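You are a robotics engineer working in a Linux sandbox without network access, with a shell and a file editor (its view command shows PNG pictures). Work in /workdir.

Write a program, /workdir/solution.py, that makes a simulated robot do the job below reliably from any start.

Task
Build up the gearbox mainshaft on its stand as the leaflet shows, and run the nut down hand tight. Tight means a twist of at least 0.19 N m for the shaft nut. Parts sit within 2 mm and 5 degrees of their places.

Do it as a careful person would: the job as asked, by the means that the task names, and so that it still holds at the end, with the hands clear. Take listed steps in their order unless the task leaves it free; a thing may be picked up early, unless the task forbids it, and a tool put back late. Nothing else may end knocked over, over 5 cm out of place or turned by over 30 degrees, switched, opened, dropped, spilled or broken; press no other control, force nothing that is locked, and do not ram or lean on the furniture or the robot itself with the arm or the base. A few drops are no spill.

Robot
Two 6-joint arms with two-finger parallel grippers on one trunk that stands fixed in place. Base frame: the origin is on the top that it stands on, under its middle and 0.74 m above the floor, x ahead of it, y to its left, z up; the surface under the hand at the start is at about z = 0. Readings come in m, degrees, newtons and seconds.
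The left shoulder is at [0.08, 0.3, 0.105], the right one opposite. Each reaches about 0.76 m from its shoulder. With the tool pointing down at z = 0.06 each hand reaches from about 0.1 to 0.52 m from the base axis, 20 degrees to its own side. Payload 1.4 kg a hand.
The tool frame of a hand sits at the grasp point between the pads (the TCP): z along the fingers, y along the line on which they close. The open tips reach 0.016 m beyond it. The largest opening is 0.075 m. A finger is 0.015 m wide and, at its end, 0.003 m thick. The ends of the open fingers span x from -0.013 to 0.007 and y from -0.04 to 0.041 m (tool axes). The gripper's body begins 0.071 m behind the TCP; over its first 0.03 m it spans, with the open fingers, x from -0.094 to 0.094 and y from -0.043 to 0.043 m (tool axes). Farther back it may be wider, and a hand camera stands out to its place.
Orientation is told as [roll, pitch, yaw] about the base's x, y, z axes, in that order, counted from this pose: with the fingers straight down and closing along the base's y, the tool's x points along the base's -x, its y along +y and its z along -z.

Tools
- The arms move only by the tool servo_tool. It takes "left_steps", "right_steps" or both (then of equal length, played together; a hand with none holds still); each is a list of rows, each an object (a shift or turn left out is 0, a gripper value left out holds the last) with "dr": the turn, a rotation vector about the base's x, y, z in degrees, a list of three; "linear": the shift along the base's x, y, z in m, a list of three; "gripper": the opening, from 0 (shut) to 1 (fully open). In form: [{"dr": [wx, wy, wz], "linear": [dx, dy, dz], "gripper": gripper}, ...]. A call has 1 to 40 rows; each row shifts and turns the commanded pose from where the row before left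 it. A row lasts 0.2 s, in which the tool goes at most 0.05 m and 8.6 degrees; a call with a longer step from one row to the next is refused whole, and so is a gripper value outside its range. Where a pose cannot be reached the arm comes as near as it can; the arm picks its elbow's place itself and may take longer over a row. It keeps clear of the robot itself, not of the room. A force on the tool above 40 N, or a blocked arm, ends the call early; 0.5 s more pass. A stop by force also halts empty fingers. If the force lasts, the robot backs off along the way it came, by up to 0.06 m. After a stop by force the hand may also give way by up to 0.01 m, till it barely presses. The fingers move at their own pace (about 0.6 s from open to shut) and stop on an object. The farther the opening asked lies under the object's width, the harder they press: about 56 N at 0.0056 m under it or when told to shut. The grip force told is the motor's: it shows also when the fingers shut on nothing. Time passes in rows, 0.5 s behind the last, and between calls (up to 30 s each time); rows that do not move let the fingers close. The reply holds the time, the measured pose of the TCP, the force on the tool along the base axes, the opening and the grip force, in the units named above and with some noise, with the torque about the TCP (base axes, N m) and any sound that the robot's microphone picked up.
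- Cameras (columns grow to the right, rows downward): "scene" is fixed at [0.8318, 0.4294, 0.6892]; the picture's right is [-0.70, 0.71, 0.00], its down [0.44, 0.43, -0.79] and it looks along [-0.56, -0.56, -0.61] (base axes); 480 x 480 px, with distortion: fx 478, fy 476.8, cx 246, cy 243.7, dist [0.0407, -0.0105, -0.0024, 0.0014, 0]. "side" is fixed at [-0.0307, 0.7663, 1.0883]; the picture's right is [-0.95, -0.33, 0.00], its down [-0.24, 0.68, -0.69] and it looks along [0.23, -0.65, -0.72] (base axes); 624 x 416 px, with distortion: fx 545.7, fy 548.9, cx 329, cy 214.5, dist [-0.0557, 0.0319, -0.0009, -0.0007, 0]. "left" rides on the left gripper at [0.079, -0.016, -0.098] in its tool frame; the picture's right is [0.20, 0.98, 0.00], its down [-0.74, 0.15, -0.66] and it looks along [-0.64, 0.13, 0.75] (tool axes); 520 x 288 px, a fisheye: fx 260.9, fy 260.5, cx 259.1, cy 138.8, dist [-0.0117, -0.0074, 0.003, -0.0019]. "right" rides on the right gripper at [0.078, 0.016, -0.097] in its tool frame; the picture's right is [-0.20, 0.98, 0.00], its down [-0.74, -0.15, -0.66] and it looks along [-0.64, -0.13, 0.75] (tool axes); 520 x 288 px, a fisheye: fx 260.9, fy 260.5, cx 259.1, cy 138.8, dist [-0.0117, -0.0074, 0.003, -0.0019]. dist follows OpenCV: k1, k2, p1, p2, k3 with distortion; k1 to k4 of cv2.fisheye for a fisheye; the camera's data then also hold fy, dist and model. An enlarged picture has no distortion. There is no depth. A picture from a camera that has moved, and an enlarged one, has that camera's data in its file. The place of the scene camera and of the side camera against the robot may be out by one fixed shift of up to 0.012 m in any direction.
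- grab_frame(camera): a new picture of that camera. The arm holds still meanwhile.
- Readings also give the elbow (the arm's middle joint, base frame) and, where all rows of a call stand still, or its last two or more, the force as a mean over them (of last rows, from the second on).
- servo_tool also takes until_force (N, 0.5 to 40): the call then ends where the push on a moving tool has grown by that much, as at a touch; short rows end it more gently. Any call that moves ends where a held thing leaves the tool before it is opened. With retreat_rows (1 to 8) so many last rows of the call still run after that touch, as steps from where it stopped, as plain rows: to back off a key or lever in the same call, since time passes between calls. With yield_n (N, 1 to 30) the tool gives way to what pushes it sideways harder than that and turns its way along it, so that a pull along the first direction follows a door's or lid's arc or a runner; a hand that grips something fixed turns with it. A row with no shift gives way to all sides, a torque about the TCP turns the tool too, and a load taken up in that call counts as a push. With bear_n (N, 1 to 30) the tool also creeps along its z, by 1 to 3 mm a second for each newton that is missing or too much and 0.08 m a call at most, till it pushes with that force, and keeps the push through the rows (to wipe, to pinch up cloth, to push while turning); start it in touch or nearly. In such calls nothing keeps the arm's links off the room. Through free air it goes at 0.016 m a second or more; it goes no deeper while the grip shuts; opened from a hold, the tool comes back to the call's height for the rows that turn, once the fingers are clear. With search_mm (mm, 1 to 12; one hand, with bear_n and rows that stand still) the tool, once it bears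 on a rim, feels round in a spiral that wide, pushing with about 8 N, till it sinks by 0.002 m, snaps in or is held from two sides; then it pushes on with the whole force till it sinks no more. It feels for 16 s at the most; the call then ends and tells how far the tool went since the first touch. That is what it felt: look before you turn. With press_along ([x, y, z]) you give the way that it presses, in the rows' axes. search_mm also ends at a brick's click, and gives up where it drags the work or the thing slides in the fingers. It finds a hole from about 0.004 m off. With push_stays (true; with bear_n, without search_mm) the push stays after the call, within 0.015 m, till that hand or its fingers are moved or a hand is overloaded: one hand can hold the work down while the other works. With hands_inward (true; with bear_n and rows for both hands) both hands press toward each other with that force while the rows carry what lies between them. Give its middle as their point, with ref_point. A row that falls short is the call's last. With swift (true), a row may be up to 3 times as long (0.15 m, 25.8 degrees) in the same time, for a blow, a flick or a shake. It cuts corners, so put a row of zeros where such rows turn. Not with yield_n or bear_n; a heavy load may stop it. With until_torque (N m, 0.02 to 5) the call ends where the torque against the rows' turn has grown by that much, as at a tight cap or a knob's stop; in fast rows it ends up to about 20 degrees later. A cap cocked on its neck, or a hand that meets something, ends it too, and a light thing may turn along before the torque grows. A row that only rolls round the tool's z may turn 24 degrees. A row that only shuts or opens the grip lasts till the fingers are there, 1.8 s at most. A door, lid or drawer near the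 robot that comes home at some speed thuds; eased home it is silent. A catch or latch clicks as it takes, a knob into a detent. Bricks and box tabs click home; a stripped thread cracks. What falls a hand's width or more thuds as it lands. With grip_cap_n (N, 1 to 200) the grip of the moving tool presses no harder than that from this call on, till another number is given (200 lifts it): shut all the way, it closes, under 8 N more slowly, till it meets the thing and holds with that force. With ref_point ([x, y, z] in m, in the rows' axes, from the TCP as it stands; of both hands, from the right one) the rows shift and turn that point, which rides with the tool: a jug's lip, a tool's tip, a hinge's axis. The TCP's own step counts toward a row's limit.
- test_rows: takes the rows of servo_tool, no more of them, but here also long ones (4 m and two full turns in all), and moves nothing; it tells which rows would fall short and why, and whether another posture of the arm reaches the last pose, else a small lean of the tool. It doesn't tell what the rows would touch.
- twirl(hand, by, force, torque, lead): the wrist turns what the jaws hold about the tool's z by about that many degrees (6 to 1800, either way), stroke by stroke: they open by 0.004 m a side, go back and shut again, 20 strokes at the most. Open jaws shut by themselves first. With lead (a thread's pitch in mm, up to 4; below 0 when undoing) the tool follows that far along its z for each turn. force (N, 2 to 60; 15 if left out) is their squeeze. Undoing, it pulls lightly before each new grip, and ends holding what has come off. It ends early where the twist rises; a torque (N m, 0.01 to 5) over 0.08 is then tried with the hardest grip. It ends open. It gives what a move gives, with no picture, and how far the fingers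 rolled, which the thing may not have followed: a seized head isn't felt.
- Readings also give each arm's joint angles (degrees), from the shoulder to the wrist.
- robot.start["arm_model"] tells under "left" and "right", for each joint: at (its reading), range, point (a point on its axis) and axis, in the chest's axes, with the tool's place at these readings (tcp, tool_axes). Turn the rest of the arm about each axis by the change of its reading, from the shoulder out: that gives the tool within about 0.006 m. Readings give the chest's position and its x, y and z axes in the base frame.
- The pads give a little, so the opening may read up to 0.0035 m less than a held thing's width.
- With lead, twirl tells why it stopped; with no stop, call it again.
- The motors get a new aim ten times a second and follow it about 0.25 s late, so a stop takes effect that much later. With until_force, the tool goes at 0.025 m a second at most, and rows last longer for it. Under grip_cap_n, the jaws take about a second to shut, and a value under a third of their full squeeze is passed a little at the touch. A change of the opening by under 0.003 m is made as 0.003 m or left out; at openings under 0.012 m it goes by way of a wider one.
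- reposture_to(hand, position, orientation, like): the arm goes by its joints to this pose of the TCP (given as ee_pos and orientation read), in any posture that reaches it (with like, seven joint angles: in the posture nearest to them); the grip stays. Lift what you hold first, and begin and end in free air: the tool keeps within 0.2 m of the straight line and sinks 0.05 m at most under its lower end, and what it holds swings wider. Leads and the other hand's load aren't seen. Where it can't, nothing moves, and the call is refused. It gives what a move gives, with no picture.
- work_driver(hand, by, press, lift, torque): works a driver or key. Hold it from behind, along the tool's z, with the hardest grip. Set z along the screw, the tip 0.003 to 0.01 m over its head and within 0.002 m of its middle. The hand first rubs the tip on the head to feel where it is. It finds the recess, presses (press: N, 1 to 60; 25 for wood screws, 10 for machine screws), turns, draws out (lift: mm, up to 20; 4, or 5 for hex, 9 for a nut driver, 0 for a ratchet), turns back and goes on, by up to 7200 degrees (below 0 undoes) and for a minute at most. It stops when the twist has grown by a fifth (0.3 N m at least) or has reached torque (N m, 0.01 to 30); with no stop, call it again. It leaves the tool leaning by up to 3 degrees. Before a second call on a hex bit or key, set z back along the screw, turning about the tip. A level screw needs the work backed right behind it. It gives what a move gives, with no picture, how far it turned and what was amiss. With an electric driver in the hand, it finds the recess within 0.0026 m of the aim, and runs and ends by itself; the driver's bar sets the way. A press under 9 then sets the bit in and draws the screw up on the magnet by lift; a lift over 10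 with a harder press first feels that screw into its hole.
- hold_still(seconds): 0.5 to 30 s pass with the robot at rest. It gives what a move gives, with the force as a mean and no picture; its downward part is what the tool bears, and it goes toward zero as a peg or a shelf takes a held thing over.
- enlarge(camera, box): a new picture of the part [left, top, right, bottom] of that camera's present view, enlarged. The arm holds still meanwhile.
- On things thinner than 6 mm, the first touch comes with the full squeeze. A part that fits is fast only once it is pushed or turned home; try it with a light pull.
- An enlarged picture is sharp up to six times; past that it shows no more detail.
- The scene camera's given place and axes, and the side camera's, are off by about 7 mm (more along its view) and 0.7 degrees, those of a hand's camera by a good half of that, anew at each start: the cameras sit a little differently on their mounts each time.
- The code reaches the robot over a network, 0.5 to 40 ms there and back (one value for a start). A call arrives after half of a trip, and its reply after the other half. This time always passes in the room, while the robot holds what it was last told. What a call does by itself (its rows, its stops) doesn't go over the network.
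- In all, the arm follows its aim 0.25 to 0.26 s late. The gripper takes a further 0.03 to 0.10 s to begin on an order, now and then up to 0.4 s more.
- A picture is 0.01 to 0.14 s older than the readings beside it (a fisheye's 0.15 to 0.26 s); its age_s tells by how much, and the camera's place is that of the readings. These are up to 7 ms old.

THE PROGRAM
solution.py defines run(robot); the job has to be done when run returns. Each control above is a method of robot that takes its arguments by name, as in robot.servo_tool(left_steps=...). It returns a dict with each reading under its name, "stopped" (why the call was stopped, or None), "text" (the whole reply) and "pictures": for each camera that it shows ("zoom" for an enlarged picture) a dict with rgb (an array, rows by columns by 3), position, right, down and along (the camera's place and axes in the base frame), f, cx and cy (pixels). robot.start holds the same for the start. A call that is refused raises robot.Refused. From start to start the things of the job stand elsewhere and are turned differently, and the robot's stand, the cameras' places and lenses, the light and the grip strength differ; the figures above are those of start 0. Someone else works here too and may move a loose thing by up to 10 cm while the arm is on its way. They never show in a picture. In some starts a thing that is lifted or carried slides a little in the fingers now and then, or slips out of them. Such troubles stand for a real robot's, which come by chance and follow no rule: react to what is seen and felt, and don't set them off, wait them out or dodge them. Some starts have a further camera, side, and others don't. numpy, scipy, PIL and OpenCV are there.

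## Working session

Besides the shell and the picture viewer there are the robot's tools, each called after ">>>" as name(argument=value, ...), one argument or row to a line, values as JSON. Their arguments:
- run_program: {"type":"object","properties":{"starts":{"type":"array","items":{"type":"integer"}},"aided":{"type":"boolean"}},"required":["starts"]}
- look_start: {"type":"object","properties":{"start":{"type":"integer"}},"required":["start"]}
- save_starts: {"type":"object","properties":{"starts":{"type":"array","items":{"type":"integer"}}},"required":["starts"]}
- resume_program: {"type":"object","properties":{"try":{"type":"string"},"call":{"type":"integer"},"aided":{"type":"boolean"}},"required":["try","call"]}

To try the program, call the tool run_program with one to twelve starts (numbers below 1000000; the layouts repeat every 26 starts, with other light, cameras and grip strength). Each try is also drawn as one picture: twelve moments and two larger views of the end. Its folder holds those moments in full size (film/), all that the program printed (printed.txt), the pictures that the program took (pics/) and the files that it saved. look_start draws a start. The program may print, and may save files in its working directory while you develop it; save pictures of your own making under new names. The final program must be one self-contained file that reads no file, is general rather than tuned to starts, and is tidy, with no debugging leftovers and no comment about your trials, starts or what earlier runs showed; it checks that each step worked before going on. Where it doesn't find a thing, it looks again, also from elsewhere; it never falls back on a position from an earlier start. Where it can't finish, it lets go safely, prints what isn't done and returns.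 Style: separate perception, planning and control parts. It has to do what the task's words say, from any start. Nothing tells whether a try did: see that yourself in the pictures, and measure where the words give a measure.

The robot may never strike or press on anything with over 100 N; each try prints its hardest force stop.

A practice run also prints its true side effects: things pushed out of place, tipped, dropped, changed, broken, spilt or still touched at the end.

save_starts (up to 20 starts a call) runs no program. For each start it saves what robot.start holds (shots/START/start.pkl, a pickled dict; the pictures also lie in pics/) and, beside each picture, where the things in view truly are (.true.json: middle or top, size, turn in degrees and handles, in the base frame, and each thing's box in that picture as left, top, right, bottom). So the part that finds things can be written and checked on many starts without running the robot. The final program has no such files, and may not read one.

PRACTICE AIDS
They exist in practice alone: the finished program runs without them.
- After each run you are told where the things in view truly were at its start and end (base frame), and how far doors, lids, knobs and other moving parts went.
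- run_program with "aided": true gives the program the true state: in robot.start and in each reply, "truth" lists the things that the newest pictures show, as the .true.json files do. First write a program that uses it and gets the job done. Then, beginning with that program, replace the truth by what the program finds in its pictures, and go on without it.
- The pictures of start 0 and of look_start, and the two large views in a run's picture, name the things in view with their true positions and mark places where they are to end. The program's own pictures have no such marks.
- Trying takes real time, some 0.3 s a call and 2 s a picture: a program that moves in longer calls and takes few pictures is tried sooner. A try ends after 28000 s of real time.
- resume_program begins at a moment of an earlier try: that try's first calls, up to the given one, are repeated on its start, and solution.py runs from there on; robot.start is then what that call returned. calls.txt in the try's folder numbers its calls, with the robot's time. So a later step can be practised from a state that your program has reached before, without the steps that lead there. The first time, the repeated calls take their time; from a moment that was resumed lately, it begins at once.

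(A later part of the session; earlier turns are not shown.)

View /workdir/v/a.png

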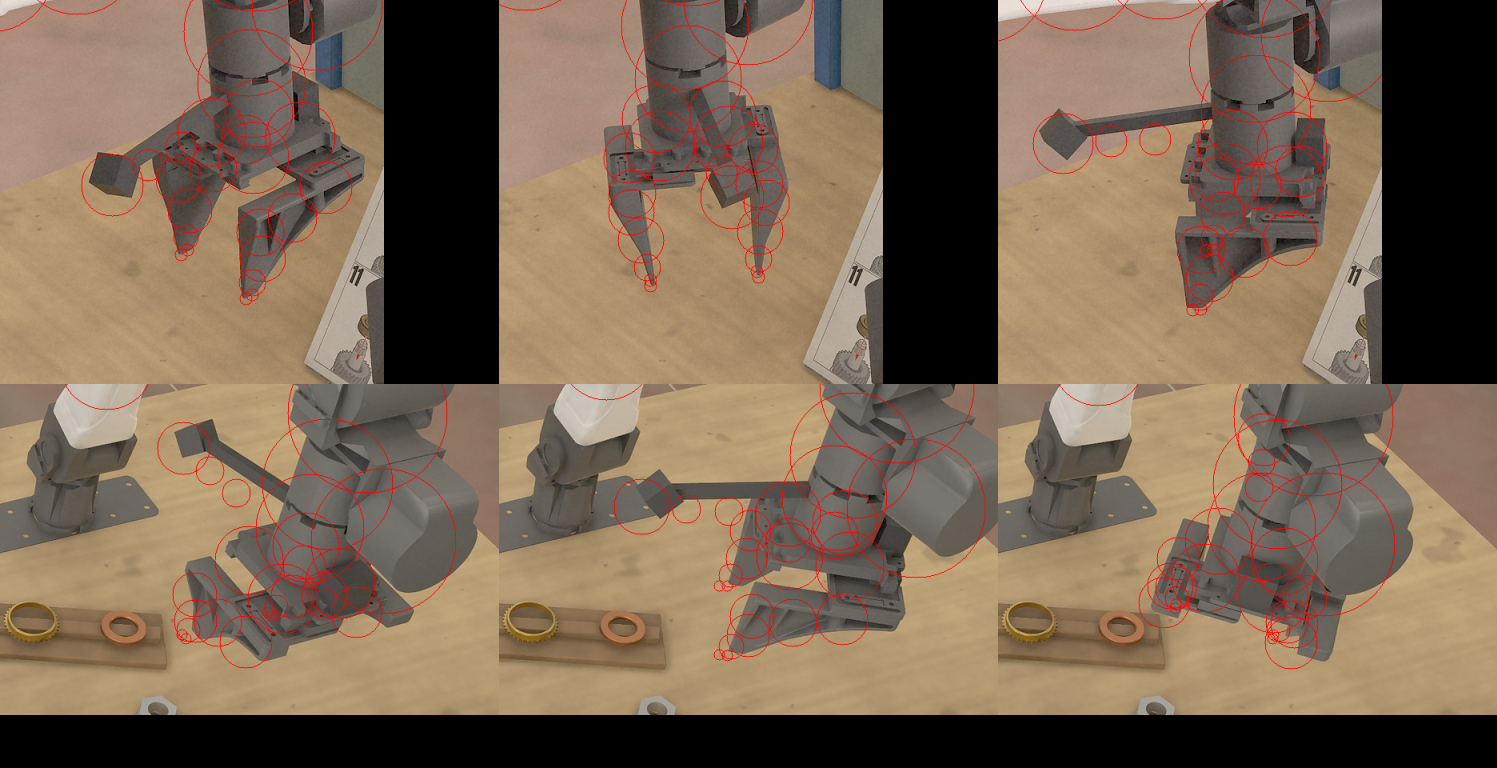

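```bash
cd /workdir && ls && ls src runs && cat src/a_head.py src/b_shape.py
```

```text
bundle.py
common.py
e1.py
e2.py
e3.py
explib.py
kin.py
lib.py
mont.py
pics
runs
shots
solution.py
src
start0
t1.py
t2.py
t3.py
t4.py
t5.py
t6.py
t7.py
v
runs:
003_start1
004_start1
005_start16
005_start3
006_start3
007_start21
007_start3
007_start8

src:
a_head.py
b_shape.py
c_view.py
f_kin.py
"""Build up the gearbox mainshaft on its stand and run the nut down hand tight."""
import itertools
from dataclasses import dataclass, field

import cv2
import numpy as np
from scipy.optimize import linear_sum_assignment
from scipy.spatial.transform import Rotation

MM = 0.001
DEG = np.pi / 180
UP = np.array([0.0, 0.0, 1.0])
HANDS = ("left", "right")


# ======================================================================================
# Geometry
# ======================================================================================
def unit(v):
    v = np.asarray(v, float)
    return v / np.maximum(np.linalg.norm(v, axis=-1, keepdims=True), 1e-12)


def turn(vector):
    """The rotation matrix of a rotation vector."""
    return Rotation.from_rotvec(vector).as_matrix()


def turn_vector(matrix):
    return Rotation.from_matrix(matrix).as_rotvec()


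def swing(a, b):
    """The shortest rotation vector that takes direction a to direction b."""
    axis = np.cross(a, b)
    return unit(axis) * np.arctan2(np.linalg.norm(axis), np.dot(a, b))


def wrap(angle, period=2 * np.pi):
    return (angle + period / 2) % period - period / 2


def heading(angle):
    return np.array([np.cos(angle), np.sin(angle), 0.0])


class Pose:
    """A rigid placement: rotation R, then shift p."""

    def __init__(self, p=(0, 0, 0), R=None):
        self.p = np.array(p, float)
        self.R = np.eye(3) if R is None else np.array(R, float)

    def __matmul__(self, other):
        return Pose(self.p + self.R @ other.p, self.R @ other.R)

    def __call__(self, points):
        return np.asarray(points, float) @ self.R.T + self.p

    @property
    def inv(self):
        return Pose(-self.R.T @ self.p, self.R.T)

    @property
    def axis(self):
        return self.R[:, 2]

    @property
    def yaw(self):
        return np.arctan2(self.R[1, 0] - self.R[0, 1], self.R[0, 0] + self.R[1, 1])

    def moved(self, step):
        """Shifted by step[:3] and turned about its own origin by step[3:], in the outer axes."""
        return Pose(self.p + step[:3], turn(step[3:]) @ self.R)

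    def shifted(self, shift):
        return Pose(self.p + shift, self.R)

    def spun(self, angle):
        """Turned about its own z."""
        return Pose(self.p, self.R @ turn(UP * angle))

    def minus(self, other):
        """The step that moves other onto this pose."""
        return np.r_[self.p - other.p, turn_vector(self.R @ other.R.T)]


# ======================================================================================
# Perception: models of the things
# ======================================================================================
class Shape:
    """The edges of a turned thing, given in mm about its own z.

    profile: its section (r, z), which hides what lies behind it; rings: circular edges (r, z);
    walls: cones (r0, z0, r1, z1) that show an outline; lines: straight edges (from, to);
    symmetry: how often the straight edges repeat in one turn.
    """
    CELL = 0.25 * MM

    def __init__(self, profile, rings=(), walls=(), lines=(), symmetry=0, spacing=1.5):
        self.symmetry = symmetry
        self.profile = np.array(profile, float) * MM
        self.radius, self.height = self.profile.max(0)
        cells = np.zeros((int(self.height / self.CELL) + 5, int(self.radius / self.CELL) + 5), np.uint8)
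        cv2.fillPoly(cells, [np.round((self.profile / self.CELL + (0, 2)) * 16).astype(np.int32)], 1, shift=4)
        self.solid = cv2.erode(cells, np.ones((5, 5), np.uint8)) > 0
        points, tangents = [np.zeros((0, 3))], [np.zeros((0, 3))]
        for r, z in rings:
            a = np.linspace(0, 2 * np.pi, 8 * int(r * 0.8 / spacing + 1), endpoint=False)
            points.append(np.c_[r * np.cos(a), r * np.sin(a), z + 0 * a])
            tangents.append(np.c_[-np.sin(a), np.cos(a), 0 * a])
        self.round_count = sum(map(len, points))
        for a, b in np.reshape(lines, (-1, 2, 3)):
            n = int(np.linalg.norm(b - a) / spacing + 0.7) or 1
            points.append(a + (np.arange(n)[:, None] + 0.5) / n * (b - a))
            tangents.append(np.tile(unit(b - a), (n, 1)))
        self.points, self.tangents = np.vstack(points) * MM, np.vstack(tangents)
        rows = []
        for r0, z0, r1, z1 in walls:
            n = int(abs(z1 - z0) / spacing * 1.5 + 0.7) or 1
            for t in (np.arange(n) + 0.5) / n:
                rows += [((r0 + t * (r1 - r0)) * MM, (z0 + t * (z1 - z0)) * MM, (r1 - r0) / (z1 - z0), s) for s in (1, -1)]
        self.walls = np.reshape(rows, (-1, 4))

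    def edges(self, eye, round_only=False):
        """Points and tangents of all edges and outlines for a camera at eye (own axes)."""
        r, z, slope, side = self.walls.T
        cosine = (r + slope * (eye[2] - z)) / max(np.hypot(eye[0], eye[1]), 1e-6)
        a = np.arctan2(eye[1], eye[0]) + side * np.arccos(np.clip(cosine, -1, 1))
        count = self.round_count if round_only else None
        return (np.vstack([self.points[:count], np.c_[r * np.cos(a), r * np.sin(a), z]]),
                np.vstack([self.tangents[:count], unit(np.c_[slope * np.cos(a), slope * np.sin(a), 1 + 0 * a])]))

    def hides(self, points, eye):
        """Which points (own axes) lie behind the thing, seen from eye."""
        way = unit(eye - points)
        flat = np.maximum((way[:, :2] ** 2).sum(1), 1e-9)
        nearest = -(points[:, :2] * way[:, :2]).sum(1) / flat
        half = np.sqrt(np.maximum(nearest ** 2 + (self.radius ** 2 - (points[:, :2] ** 2).sum(1)) / flat, 0))
        levels = (np.array([[0], [self.height]]) - points[:, 2]) / np.where(abs(way[:, 2]) < 1e-9, 1e-9, way[:, 2])
        first = np.maximum(np.maximum(nearest - half, levels.min(0)), 0)
        last = np.minimum(np.minimum(nearest + half, levels.max(0)), np.linalg.norm(eye - points, axis=1))
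        t = first[:, None] + (last - first)[:, None] * np.linspace(0.01, 0.99, 36)
        x, y, z = (points[:, k, None] + t * way[:, k, None] for k in range(3))
        rows = np.clip(z / self.CELL + 2.5, 0, self.solid.shape[0] - 1).astype(int)
        columns = np.clip(np.hypot(x, y) / self.CELL + 0.5, 0, self.solid.shape[1] - 1).astype(int)
        return self.solid[rows, columns].any(1) & (last > first)


def polar(r, angle, z):
    return (r * np.cos(angle), r * np.sin(angle), z)


def repeated(count, *strokes):
    """Straight edges (r, angle in pitches, z to the same), repeated evenly round z."""
    pitch = 2 * np.pi / count
    return [(polar(r0, (k + a0) * pitch, z0), polar(r1, (k + a1) * pitch, z1))
            for k in range(count) for r0, a0, z0, r1, a1, z1 in strokes]


def teeth(count, root, tip, z, foot=0.4, top=0.12, phase=0.0):
    """The flanks and tips of a toothed rim in the plane z."""
    return repeated(count, (root, phase - foot, z, tip, phase - top, z), (root, phase + foot, z, tip, phase + top, z),
                    (tip, phase - top, z, tip, phase + top, z))
```

```bash
cd /workdir && cat src/c_view.py src/f_kin.py
```

```text
# ======================================================================================
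# Perception: pictures and fitting models to them
# ======================================================================================
class View:
    """A picture with its lens; pose is where the camera is believed to be in the base frame."""

    def __init__(self, picture):
        self.rgb = picture["rgb"]
        self.size = np.array(self.rgb.shape[1::-1])
        self.focal = np.array([picture["f"], picture.get("fy", picture["f"])], float)
        self.centre = np.array([picture["cx"], picture["cy"]], float)
        self.model, self.dist = picture.get("model"), picture.get("dist")
        axes = np.array([picture["right"], picture["down"], picture["along"]], float).T
        self.pose = Pose(picture["position"], Rotation.from_matrix(axes).as_matrix())
        self.cache = {}

    def pixels(self, points):
        """Where points given in the camera's axes fall in the picture."""
        flat, depth = points[..., :2], points[..., 2:]
        k = self.dist
        if self.model == "fisheye":
            r = np.maximum(np.linalg.norm(flat, axis=-1, keepdims=True), 1e-12)
            a = np.arctan2(r, depth)
            s = np.minimum(a * a, 1.7)
            xy = flat / r * a * (1 + s * (k[0] + s * (k[1] + s * (k[2] + s * k[3]))))
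        else:
            xy = flat / np.maximum(depth, 1e-6)
            if self.model == "radial":
                x, y = np.clip(xy[..., 0], -1.5, 1.5), np.clip(xy[..., 1], -1.5, 1.5)
                s = x * x + y * y
                gain = 1 + s * (k[0] + s * (k[1] + s * k[4]))
                xy = np.stack([x * gain + 2 * k[2] * x * y + k[3] * (s + 2 * x * x),
                               y * gain + 2 * k[3] * x * y + k[2] * (s + 2 * y * y)], -1)
        return xy * self.focal + self.centre

    def project(self, points):
        return self.pixels(self.pose.inv(points))

    def inside(self, pixels, border=2):
        return ((pixels >= border) & (pixels <= self.size - 1 - border)).all(-1)

    def gradients(self, blur):
        """The colour structure tensor (xx, xy, yy), scaled by the grain of the picture."""
        if blur not in self.cache:
            r, g, b = cv2.split(cv2.GaussianBlur(self.rgb.astype(np.float32), (0, 0), blur))
            channels = cv2.merge([(r + g + b) / 3, 0.7 * (r - b), 0.7 * (r + b - 2 * g)])
            dx, dy = (cv2.Scharr(channels, -1, *order, scale=blur / 32) for order in ((1, 0), (0, 1)))
            tensor = cv2.merge([(dx * dx).sum(2), (dx * dy).sum(2), (dy * dy).sum(2)])
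            grain = np.sqrt(np.percentile(tensor[::4, ::4, 0] + tensor[::4, ::4, 2], 35))
            self.cache[blur] = tensor / np.float32(0.35 + 1.2 * grain) ** 2
        return self.cache[blur]

    def contrast(self, pixels, normals, blur):
        """How strongly the picture changes across (and not along) edges with these normals."""
        xx, xy, yy = np.moveaxis(cv2.remap(self.gradients(blur), pixels.astype(np.float32), None, cv2.INTER_LINEAR), -1, 0)
        nx, ny = normals[..., 0], normals[..., 1]
        across = np.maximum(xx * nx * nx + 2 * xy * nx * ny + yy * ny * ny, 0)
        return np.maximum(np.sqrt(across) - 1.5 * np.sqrt(np.maximum(xx + yy - across, 0)), 0)


@dataclass
class Fit:
    """A thing's pose in a camera's axes, what the picture tells of it, and how well its edges match."""
    pose: Pose
    information: np.ndarray
    score: float
    count: int


def visible_edges(view, shape, pose, blockers=(), round_only=False):
    """The edge points that the camera can see (camera axes), their pixels and their normals."""
    eye = pose.inv.p
    points, tangents = shape.edges(eye, round_only)
    seen = ~shape.hides(points, eye)
    points, tangents = pose(points[seen]), tangents[seen] @ pose.R.T
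    pixels = view.pixels(points)
    along = view.pixels(points + 1e-4 * tangents) - pixels
    seen = view.inside(pixels, 3) & (np.linalg.norm(along, axis=1) * points[:, 2] > 0.25e-4 * view.focal[0])
    for other, place in blockers:
        seen &= ~other.hides(place.inv(points), place.inv.p)
    return points[seen], pixels[seen], unit(along[seen, ::-1] * (1, -1))


def edge_candidates(view, pixels, normals, reach, blur):
    """The strongest edges on each search line: their offsets along it, and how distinct they are."""
    offsets = np.arange(-int(reach / blur * 1.6) - 2, int(reach / blur * 1.6) + 3) * blur / 1.6
    c = view.contrast(pixels[:, None] + offsets[:, None] * normals[:, None], normals[:, None], blur)
    before, here, after = c[:, :-2], c[:, 1:-1], c[:, 2:]
    peak = np.where((here >= before) & (here > after), here, 0)
    exact = offsets[1:-1] + np.clip(0.5 * (after - before) / np.maximum(2 * here - before - after, 1e-9), -0.5, 0.5) * blur / 1.6
    best = np.argsort(-peak, axis=1)[:, :4]
    strength = np.take_along_axis(peak, best, 1)
    return np.take_along_axis(exact, best, 1), strength ** 2 / (strength ** 2 + 4) * strength / (strength + 0.4 * strength[:, :1] + 1e-9) * 1.4


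def pose_jacobian(view, pose, points, pixels, normals):
    """How each edge point moves along its normal with a step of the pose."""
    shift = np.stack([((view.pixels(points + 1e-5 * e) - pixels) * normals).sum(1) / 1e-5 for e in np.eye(3)], 1)
    return np.hstack([shift, np.cross(points - pose.p, shift)])


def refine(view, shape, pose, prior, spread, blockers=(), reaches=(8, 4, 2), round_only=False):
    """Pull a model onto the edges near it; prior is the expected pose and spread its covariance."""
    trust = np.linalg.inv(spread)
    fit = Fit(pose, np.zeros((6, 6)), 0.0, 0)
    for reach in reaches:
        points, pixels, normals = visible_edges(view, shape, pose, blockers, round_only)
        if len(points) < 12:
            return Fit(pose, np.zeros((6, 6)), 0.0, 0)
        offsets, quality = edge_candidates(view, pixels, normals, 1.5 * reach + 1, 1.0 if reach < 6 else 1.6)
        jacobian = pose_jacobian(view, pose, points, pixels, normals)
        known, step = pose.minus(prior), np.zeros(6)
        for width in reach * np.array([0.7, 0.55, 0.45, 0.35, 0.35]):
            miss = offsets - (jacobian @ step)[:, None]
            match = quality * np.exp(-0.5 * (miss / width) ** 2)
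            share = match / (match.sum(1, keepdims=True) + 0.15)
            information = (jacobian.T * share.sum(1)) @ jacobian / (2.5 * width) ** 2
            pull = jacobian.T @ (share * miss).sum(1) / (2.5 * width) ** 2
            step += np.linalg.solve(information + trust, pull - trust @ (known + step))
        pose = pose.moved(step)
        fit = Fit(pose, information, float(match.max(1).mean()), len(points))
    return fit


def coarse_places(view, shape, pose, reach, blockers=(), round_only=False, keep=3):
    """Slide a model over the picture by up to reach pixels; the best places with their scores."""
    points, pixels, normals = visible_edges(view, shape, pose, blockers, round_only)
    if len(points) < 12:
        return []
    some = np.linspace(0, len(points) - 1, min(len(points), 160)).astype(int)
    blur = 1.0 if reach <= 16 else 1.6 if reach <= 32 else 2.5
    steps = np.arange(-int(reach / blur / 1.3), int(reach / blur / 1.3) + 1) * blur * 1.3
    grid = np.stack(np.meshgrid(steps, steps), -1).reshape(-1, 2)
    c = view.contrast(pixels[some, None] + grid, normals[some, None].astype(np.float32), blur)
    scores = (c / (c + 4)).mean(0).reshape(len(steps), -1).astype(np.float32)
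    peaks = np.flatnonzero(scores >= cv2.dilate(scores, np.ones((3, 3), np.uint8)))
    middle = points.mean(0)
    sideways = np.linalg.svd(middle[None])[2][1:]
    moves = (view.pixels(middle + 1e-4 * sideways) - view.pixels(middle)) / 1e-4
    found = []
    for k in peaks[np.argsort(-scores.ravel()[peaks])[:keep]]:
        tilt = turn(swing(unit(middle), unit(middle + grid[k] @ np.linalg.inv(moves) @ sideways)))
        found.append((float(scores.ravel()[k]), Pose(R=tilt) @ pose))
    return found


# ======================================================================================
# Planning: the arms' kinematics and their room
# ======================================================================================
JOINT_RANGE = np.array([[-148, 173], [-88, 118], [2, 175], [-88, 88], [2, 178], [-118, 118]]) * DEG
JOINT_AXES = (2, 1, 1, 1, 0, 1)
JOINT_STEPS = np.array([[0.06, -0.3, 0.105], [0.02, 0, 0], [0, 0, 0.264], [-0.06, 0, 0.245], [0, 0, 0.074], [0, 0, 0]])
TOOL_ON_WRIST = Pose([0.044, 0.1663, 0], [[1, 0, 0], [0, 0, 1], [0, -1, 0]])
FINGERS_DOWN = np.diag([-1.0, 1.0, -1.0])
MIRROR = {"right": np.ones(3), "left": np.array([1.0, -1.0, 1.0])}
FULL_OPENING = 0.075


def link_frames(hand, joints):
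    """Origins (..., 7, 3) and axes (..., 7, 3, 3) of the six links and the tool."""
    joints = np.asarray(joints, float)
    R, p = np.broadcast_to(np.eye(3), joints.shape[:-1] + (3, 3)), 0
    origins, axes = [], []
    for k, (axis, step) in enumerate(zip(JOINT_AXES, JOINT_STEPS)):
        p = p + R @ step
        i, j = (axis + 1) % 3, (axis + 2) % 3
        local = np.zeros(R.shape)
        local[..., axis, axis] = 1
        local[..., i, i] = local[..., j, j] = np.cos(joints[..., k])
        local[..., j, i] = np.sin(joints[..., k])
        local[..., i, j] = -local[..., j, i]
        R = R @ local
        origins.append(p)
        axes.append(R)
    flip = MIRROR[hand]
    return (np.stack(origins + [p + R @ TOOL_ON_WRIST.p], -2) * flip,
            np.stack(axes + [R @ TOOL_ON_WRIST.R], -3) * np.outer(flip, flip))


def forward(hand, joints):
    origins, axes = link_frames(hand, joints)
    return Pose(origins[6], axes[6])


def inverse(hand, tool):
    """The joint angles for a tool pose, or None beyond the arm's length."""
    flip = MIRROR[hand]
    wrist = Pose(tool.p * flip, tool.R * np.outer(flip, flip)) @ TOOL_ON_WRIST.inv
    reach = wrist.p - JOINT_STEPS[0]
    waist = np.arctan2(reach[1], reach[0])
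    Q = turn(-waist * UP) @ wrist.R
    pitch = np.arctan2(Q[0, 1], Q[2, 1])
    x = np.hypot(reach[0], reach[1]) - JOINT_STEPS[1, 0] - JOINT_STEPS[4, 2] * np.sin(pitch)
    z = reach[2] - JOINT_STEPS[4, 2] * np.cos(pitch)
    upper, lower = np.linalg.norm(JOINT_STEPS[2:4], axis=1)
    cosine = (x * x + z * z - upper ** 2 - lower ** 2) / (2 * upper * lower)
    if abs(cosine) > 1:
        return None
    bend = np.arccos(cosine)
    shoulder = np.arctan2(x, z) - np.arctan2(lower * np.sin(bend), upper + lower * cosine)
    elbow = bend - np.arctan2(JOINT_STEPS[3, 0], JOINT_STEPS[3, 2])
    return np.array([waist, shoulder, elbow, wrap(pitch - shoulder - elbow), np.arccos(np.clip(Q[1, 1], -1, 1)),
                     np.arctan2(Q[1, 0], -Q[1, 2])])


def joint_room(joints):
    """How far the joints are from their stops, and the elbow from being stretched."""
    if joints is None:
        return -np.pi
    return min((joints - JOINT_RANGE[:, 0]).min(), (JOINT_RANGE[:, 1] - joints).min(), joints[2] - 30 * DEG)


def tool_jacobian(hand, joints):
    origins, axes = link_frames(hand, joints)
    spin = np.array([axes[k][:, axis] * MIRROR[hand][axis] for k, axis in enumerate(JOINT_AXES)]) * MIRROR[hand][1]
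    return np.hstack([np.cross(spin, origins[6] - origins[:6]), spin]).T


def arm_base(hand):
    return JOINT_STEPS[0] * MIRROR[hand] * (1, 1, 0)


def bearing(hand, point):
    way = point - arm_base(hand)
    return np.arctan2(way[1], way[0])


def attitude(facing, lean):
    """Tool axes with level jaws, the fingers leaning from straight down toward the facing direction."""
    return turn(UP * facing) @ turn([0, -lean, 0]) @ FINGERS_DOWN


def body_balls(hand, opening, load=None):
    """Balls (link, x, y, z, radius) that enclose an arm, its hand and what the hand holds."""
    side, half = MIRROR[hand][1], opening / 2 / MM
    finger = [(2, 2, 10, 5), (-4, 2, 9, 5), (-4, 3, -2, 10), (-12, 6, -20, 17), (-8, 11, -46, 17), (-38, 9, -44, 18), (-70, 9, -56, 19)]
    balls = [(6, x, s * (half + y), z, r) for x, y, z, r in finger for s in (1, -1)]
    balls += [(6, x, y, -88, 25) for x in (-24, -66) for y in (-24, 24)]
    balls += [(6, -44, 0, -128, 38), (6, 87, 17 * side, -107, 21), (6, 55, 13 * side, -108, 11), (6, 25, 9 * side, -108, 11)]
    balls += [(4, 0, 0, 0, 44), (3, -60, 0, 74, 46), (3, -10, 0, 10, 50)]
    balls += [(2, -60, 0, z, 38) for z in (60, 120, 180)] + [(2, 0, 0, 0, 56)] + [(1, 0, 0, z, 42) for z in (130, 200)]
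    balls = np.array(balls, float) * (1, MM, MM, MM, MM)
    return balls if load is None else np.vstack([balls, np.c_[np.full(len(load), 6), load]])


def place_balls(hand, joints, balls):
    origins, axes = link_frames(hand, joints)
    link = balls[:, 0].astype(int)
    return origins[..., link, :] + np.einsum("...kij,kj->...ki", axes[..., link, :, :], balls[:, 1:4])


class Room:
    """Obstacles: upright cylinders (x, y, radius, top), balls (x, y, z, radius) and convex blocks (planes)."""

    def __init__(self, cylinders=(), balls=(), blocks=()):
        self.cylinders, self.balls, self.blocks = np.reshape(cylinders, (-1, 4)), np.reshape(balls, (-1, 4)), list(blocks)

    def distance(self, points):
        """From each point to the nearest obstacle, the bench aside."""
        p = points[..., None, :]
        aside = np.hypot(p[..., 0] - self.cylinders[:, 0], p[..., 1] - self.cylinders[:, 1]) - self.cylinders[:, 2]
        above = p[..., 2] - self.cylinders[:, 3]
        found = [np.hypot(np.maximum(aside, 0), np.maximum(above, 0)) + np.minimum(np.maximum(aside, above), 0),
                 np.linalg.norm(p - self.balls[:, :3], axis=-1) - self.balls[:, 3]]
        found += [(points @ planes[:, :3].T - planes[:, 3]).max(-1, keepdims=True) for planes in self.blocks]
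        return np.concatenate(found, -1).min(-1, initial=1.0)

    def clearance(self, hand, joints, balls, bench=0.0):
        """The least gap between the arm and the room, for each set of joint angles."""
        points = place_balls(hand, joints, balls)
        gap = np.minimum(self.distance(points), points[..., 2] - bench) - balls[:, 4]
        own = np.hypot(*np.moveaxis(points[..., :2] - arm_base(hand)[:2], -1, 0)) - 0.055
        own = np.hypot(np.maximum(own, 0), np.maximum(points[..., 2] - 0.15, 0)) - balls[:, 4]
        return np.minimum(gap, np.where(balls[:, 0] > 2, own, 1)).min(-1)


MAST = [(-0.3 * z + 0.004, 0, z, 0.03) for z in np.arange(0.1, 0.6, 0.03)] + [(-0.12, 0, 0.67, 0.08), (0, 0, 0.06, 0.045)]


def block(pose, planes):
    """Planes (normal, offset) given in a thing's axes, in the base frame."""
    planes = np.array(planes, float)
    normals = planes[:, :3] @ pose.R.T
    return np.c_[normals, planes[:, 3] + normals @ pose.p]


def between(a, b, step=2 * DEG):
    return a + np.linspace(0, 1, int(np.abs(b - a).max() / step) + 2)[:, None] * (b - a)


def find_way(hand, start, goal, gap, margin, rng, tries=400):
    """Joint-space waypoints from start to goal; gap(joints) stays over the margin, or near the ends over what it is there."""
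    ends = np.array([start, goal])
    end_points, end_gaps = link_frames(hand, ends)[0][:, 6], gap(ends)

    def free(a, b):
        path = between(a, b)
        away = np.linalg.norm(link_frames(hand, path)[0][:, None, 6] - end_points, axis=-1)
        return (gap(path) >= np.minimum(margin, (end_gaps - 1.5 * MM + 0.25 * away).min(1))).all()

    def length(way):
        origins = link_frames(hand, np.array(way))[0][:, 6]
        return np.linalg.norm(np.diff(origins, axis=0), axis=1).sum() + 0.08 * np.abs(np.diff(way, axis=0)).max(1).sum()

    def raised(joints):
        tool = forward(hand, joints)
        inward = -heading(joints[0] * MIRROR[hand][1])
        for rise, back, lean in itertools.product((0.03, 0.06, 0.11, 0.17, 0.22), (0, 0.05, 0.11, -0.06), (0, 25 * DEG)):
            q = inverse(hand, tool.moved(np.r_[UP * rise + inward * back, np.cross(UP, inward) * lean]))
            if joint_room(q) > 3 * DEG:
                yield q

    if free(start, goal):
        return [start, goal]
    outs, ins = ([end] + [q for q in raised(end) if free(end, q)] for end in ends)
    for a, b in sorted(itertools.product(outs, ins), key=lambda pair: length([start, *pair, goal]))[:250]:
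        if free(a, b):
            return shortened([start, a, b, goal], free)
    trees = [[(q, [end, q]) for q in nodes] for end, nodes in zip(ends, (outs, ins))]
    for _ in range(tries):
        azimuth = rng.uniform(*np.sort(ends[:, 0]) + (-0.5, 0.5)) * MIRROR[hand][1]
        q = inverse(hand, Pose(arm_base(hand) + heading(azimuth) * rng.uniform(0.13, 0.42) + UP * rng.uniform(0.07, 0.3),
                               attitude(azimuth + rng.uniform(-1, 1), rng.uniform(0, 50 * DEG))))
        if joint_room(q) < 3 * DEG or gap(q) < margin:
            continue
        links = []
        for tree in trees:
            near = sorted(tree, key=lambda node: np.abs(node[0] - q).sum())[:4]
            links.append(next((way + [q] for node, way in near if free(node, q)), None))
            if links[-1]:
                tree.append((q, links[-1]))
        if all(links):
            return shortened(links[0] + links[1][::-1], free)
    return None


def shortened(way, free):
    kept, k = [way[0]], 0
    while k < len(way) - 1:
        k = next((j for j in range(len(way) - 1, k + 1, -1) if free(way[k], way[j])), k + 1)
        kept.append(way[k])
    return kept
```

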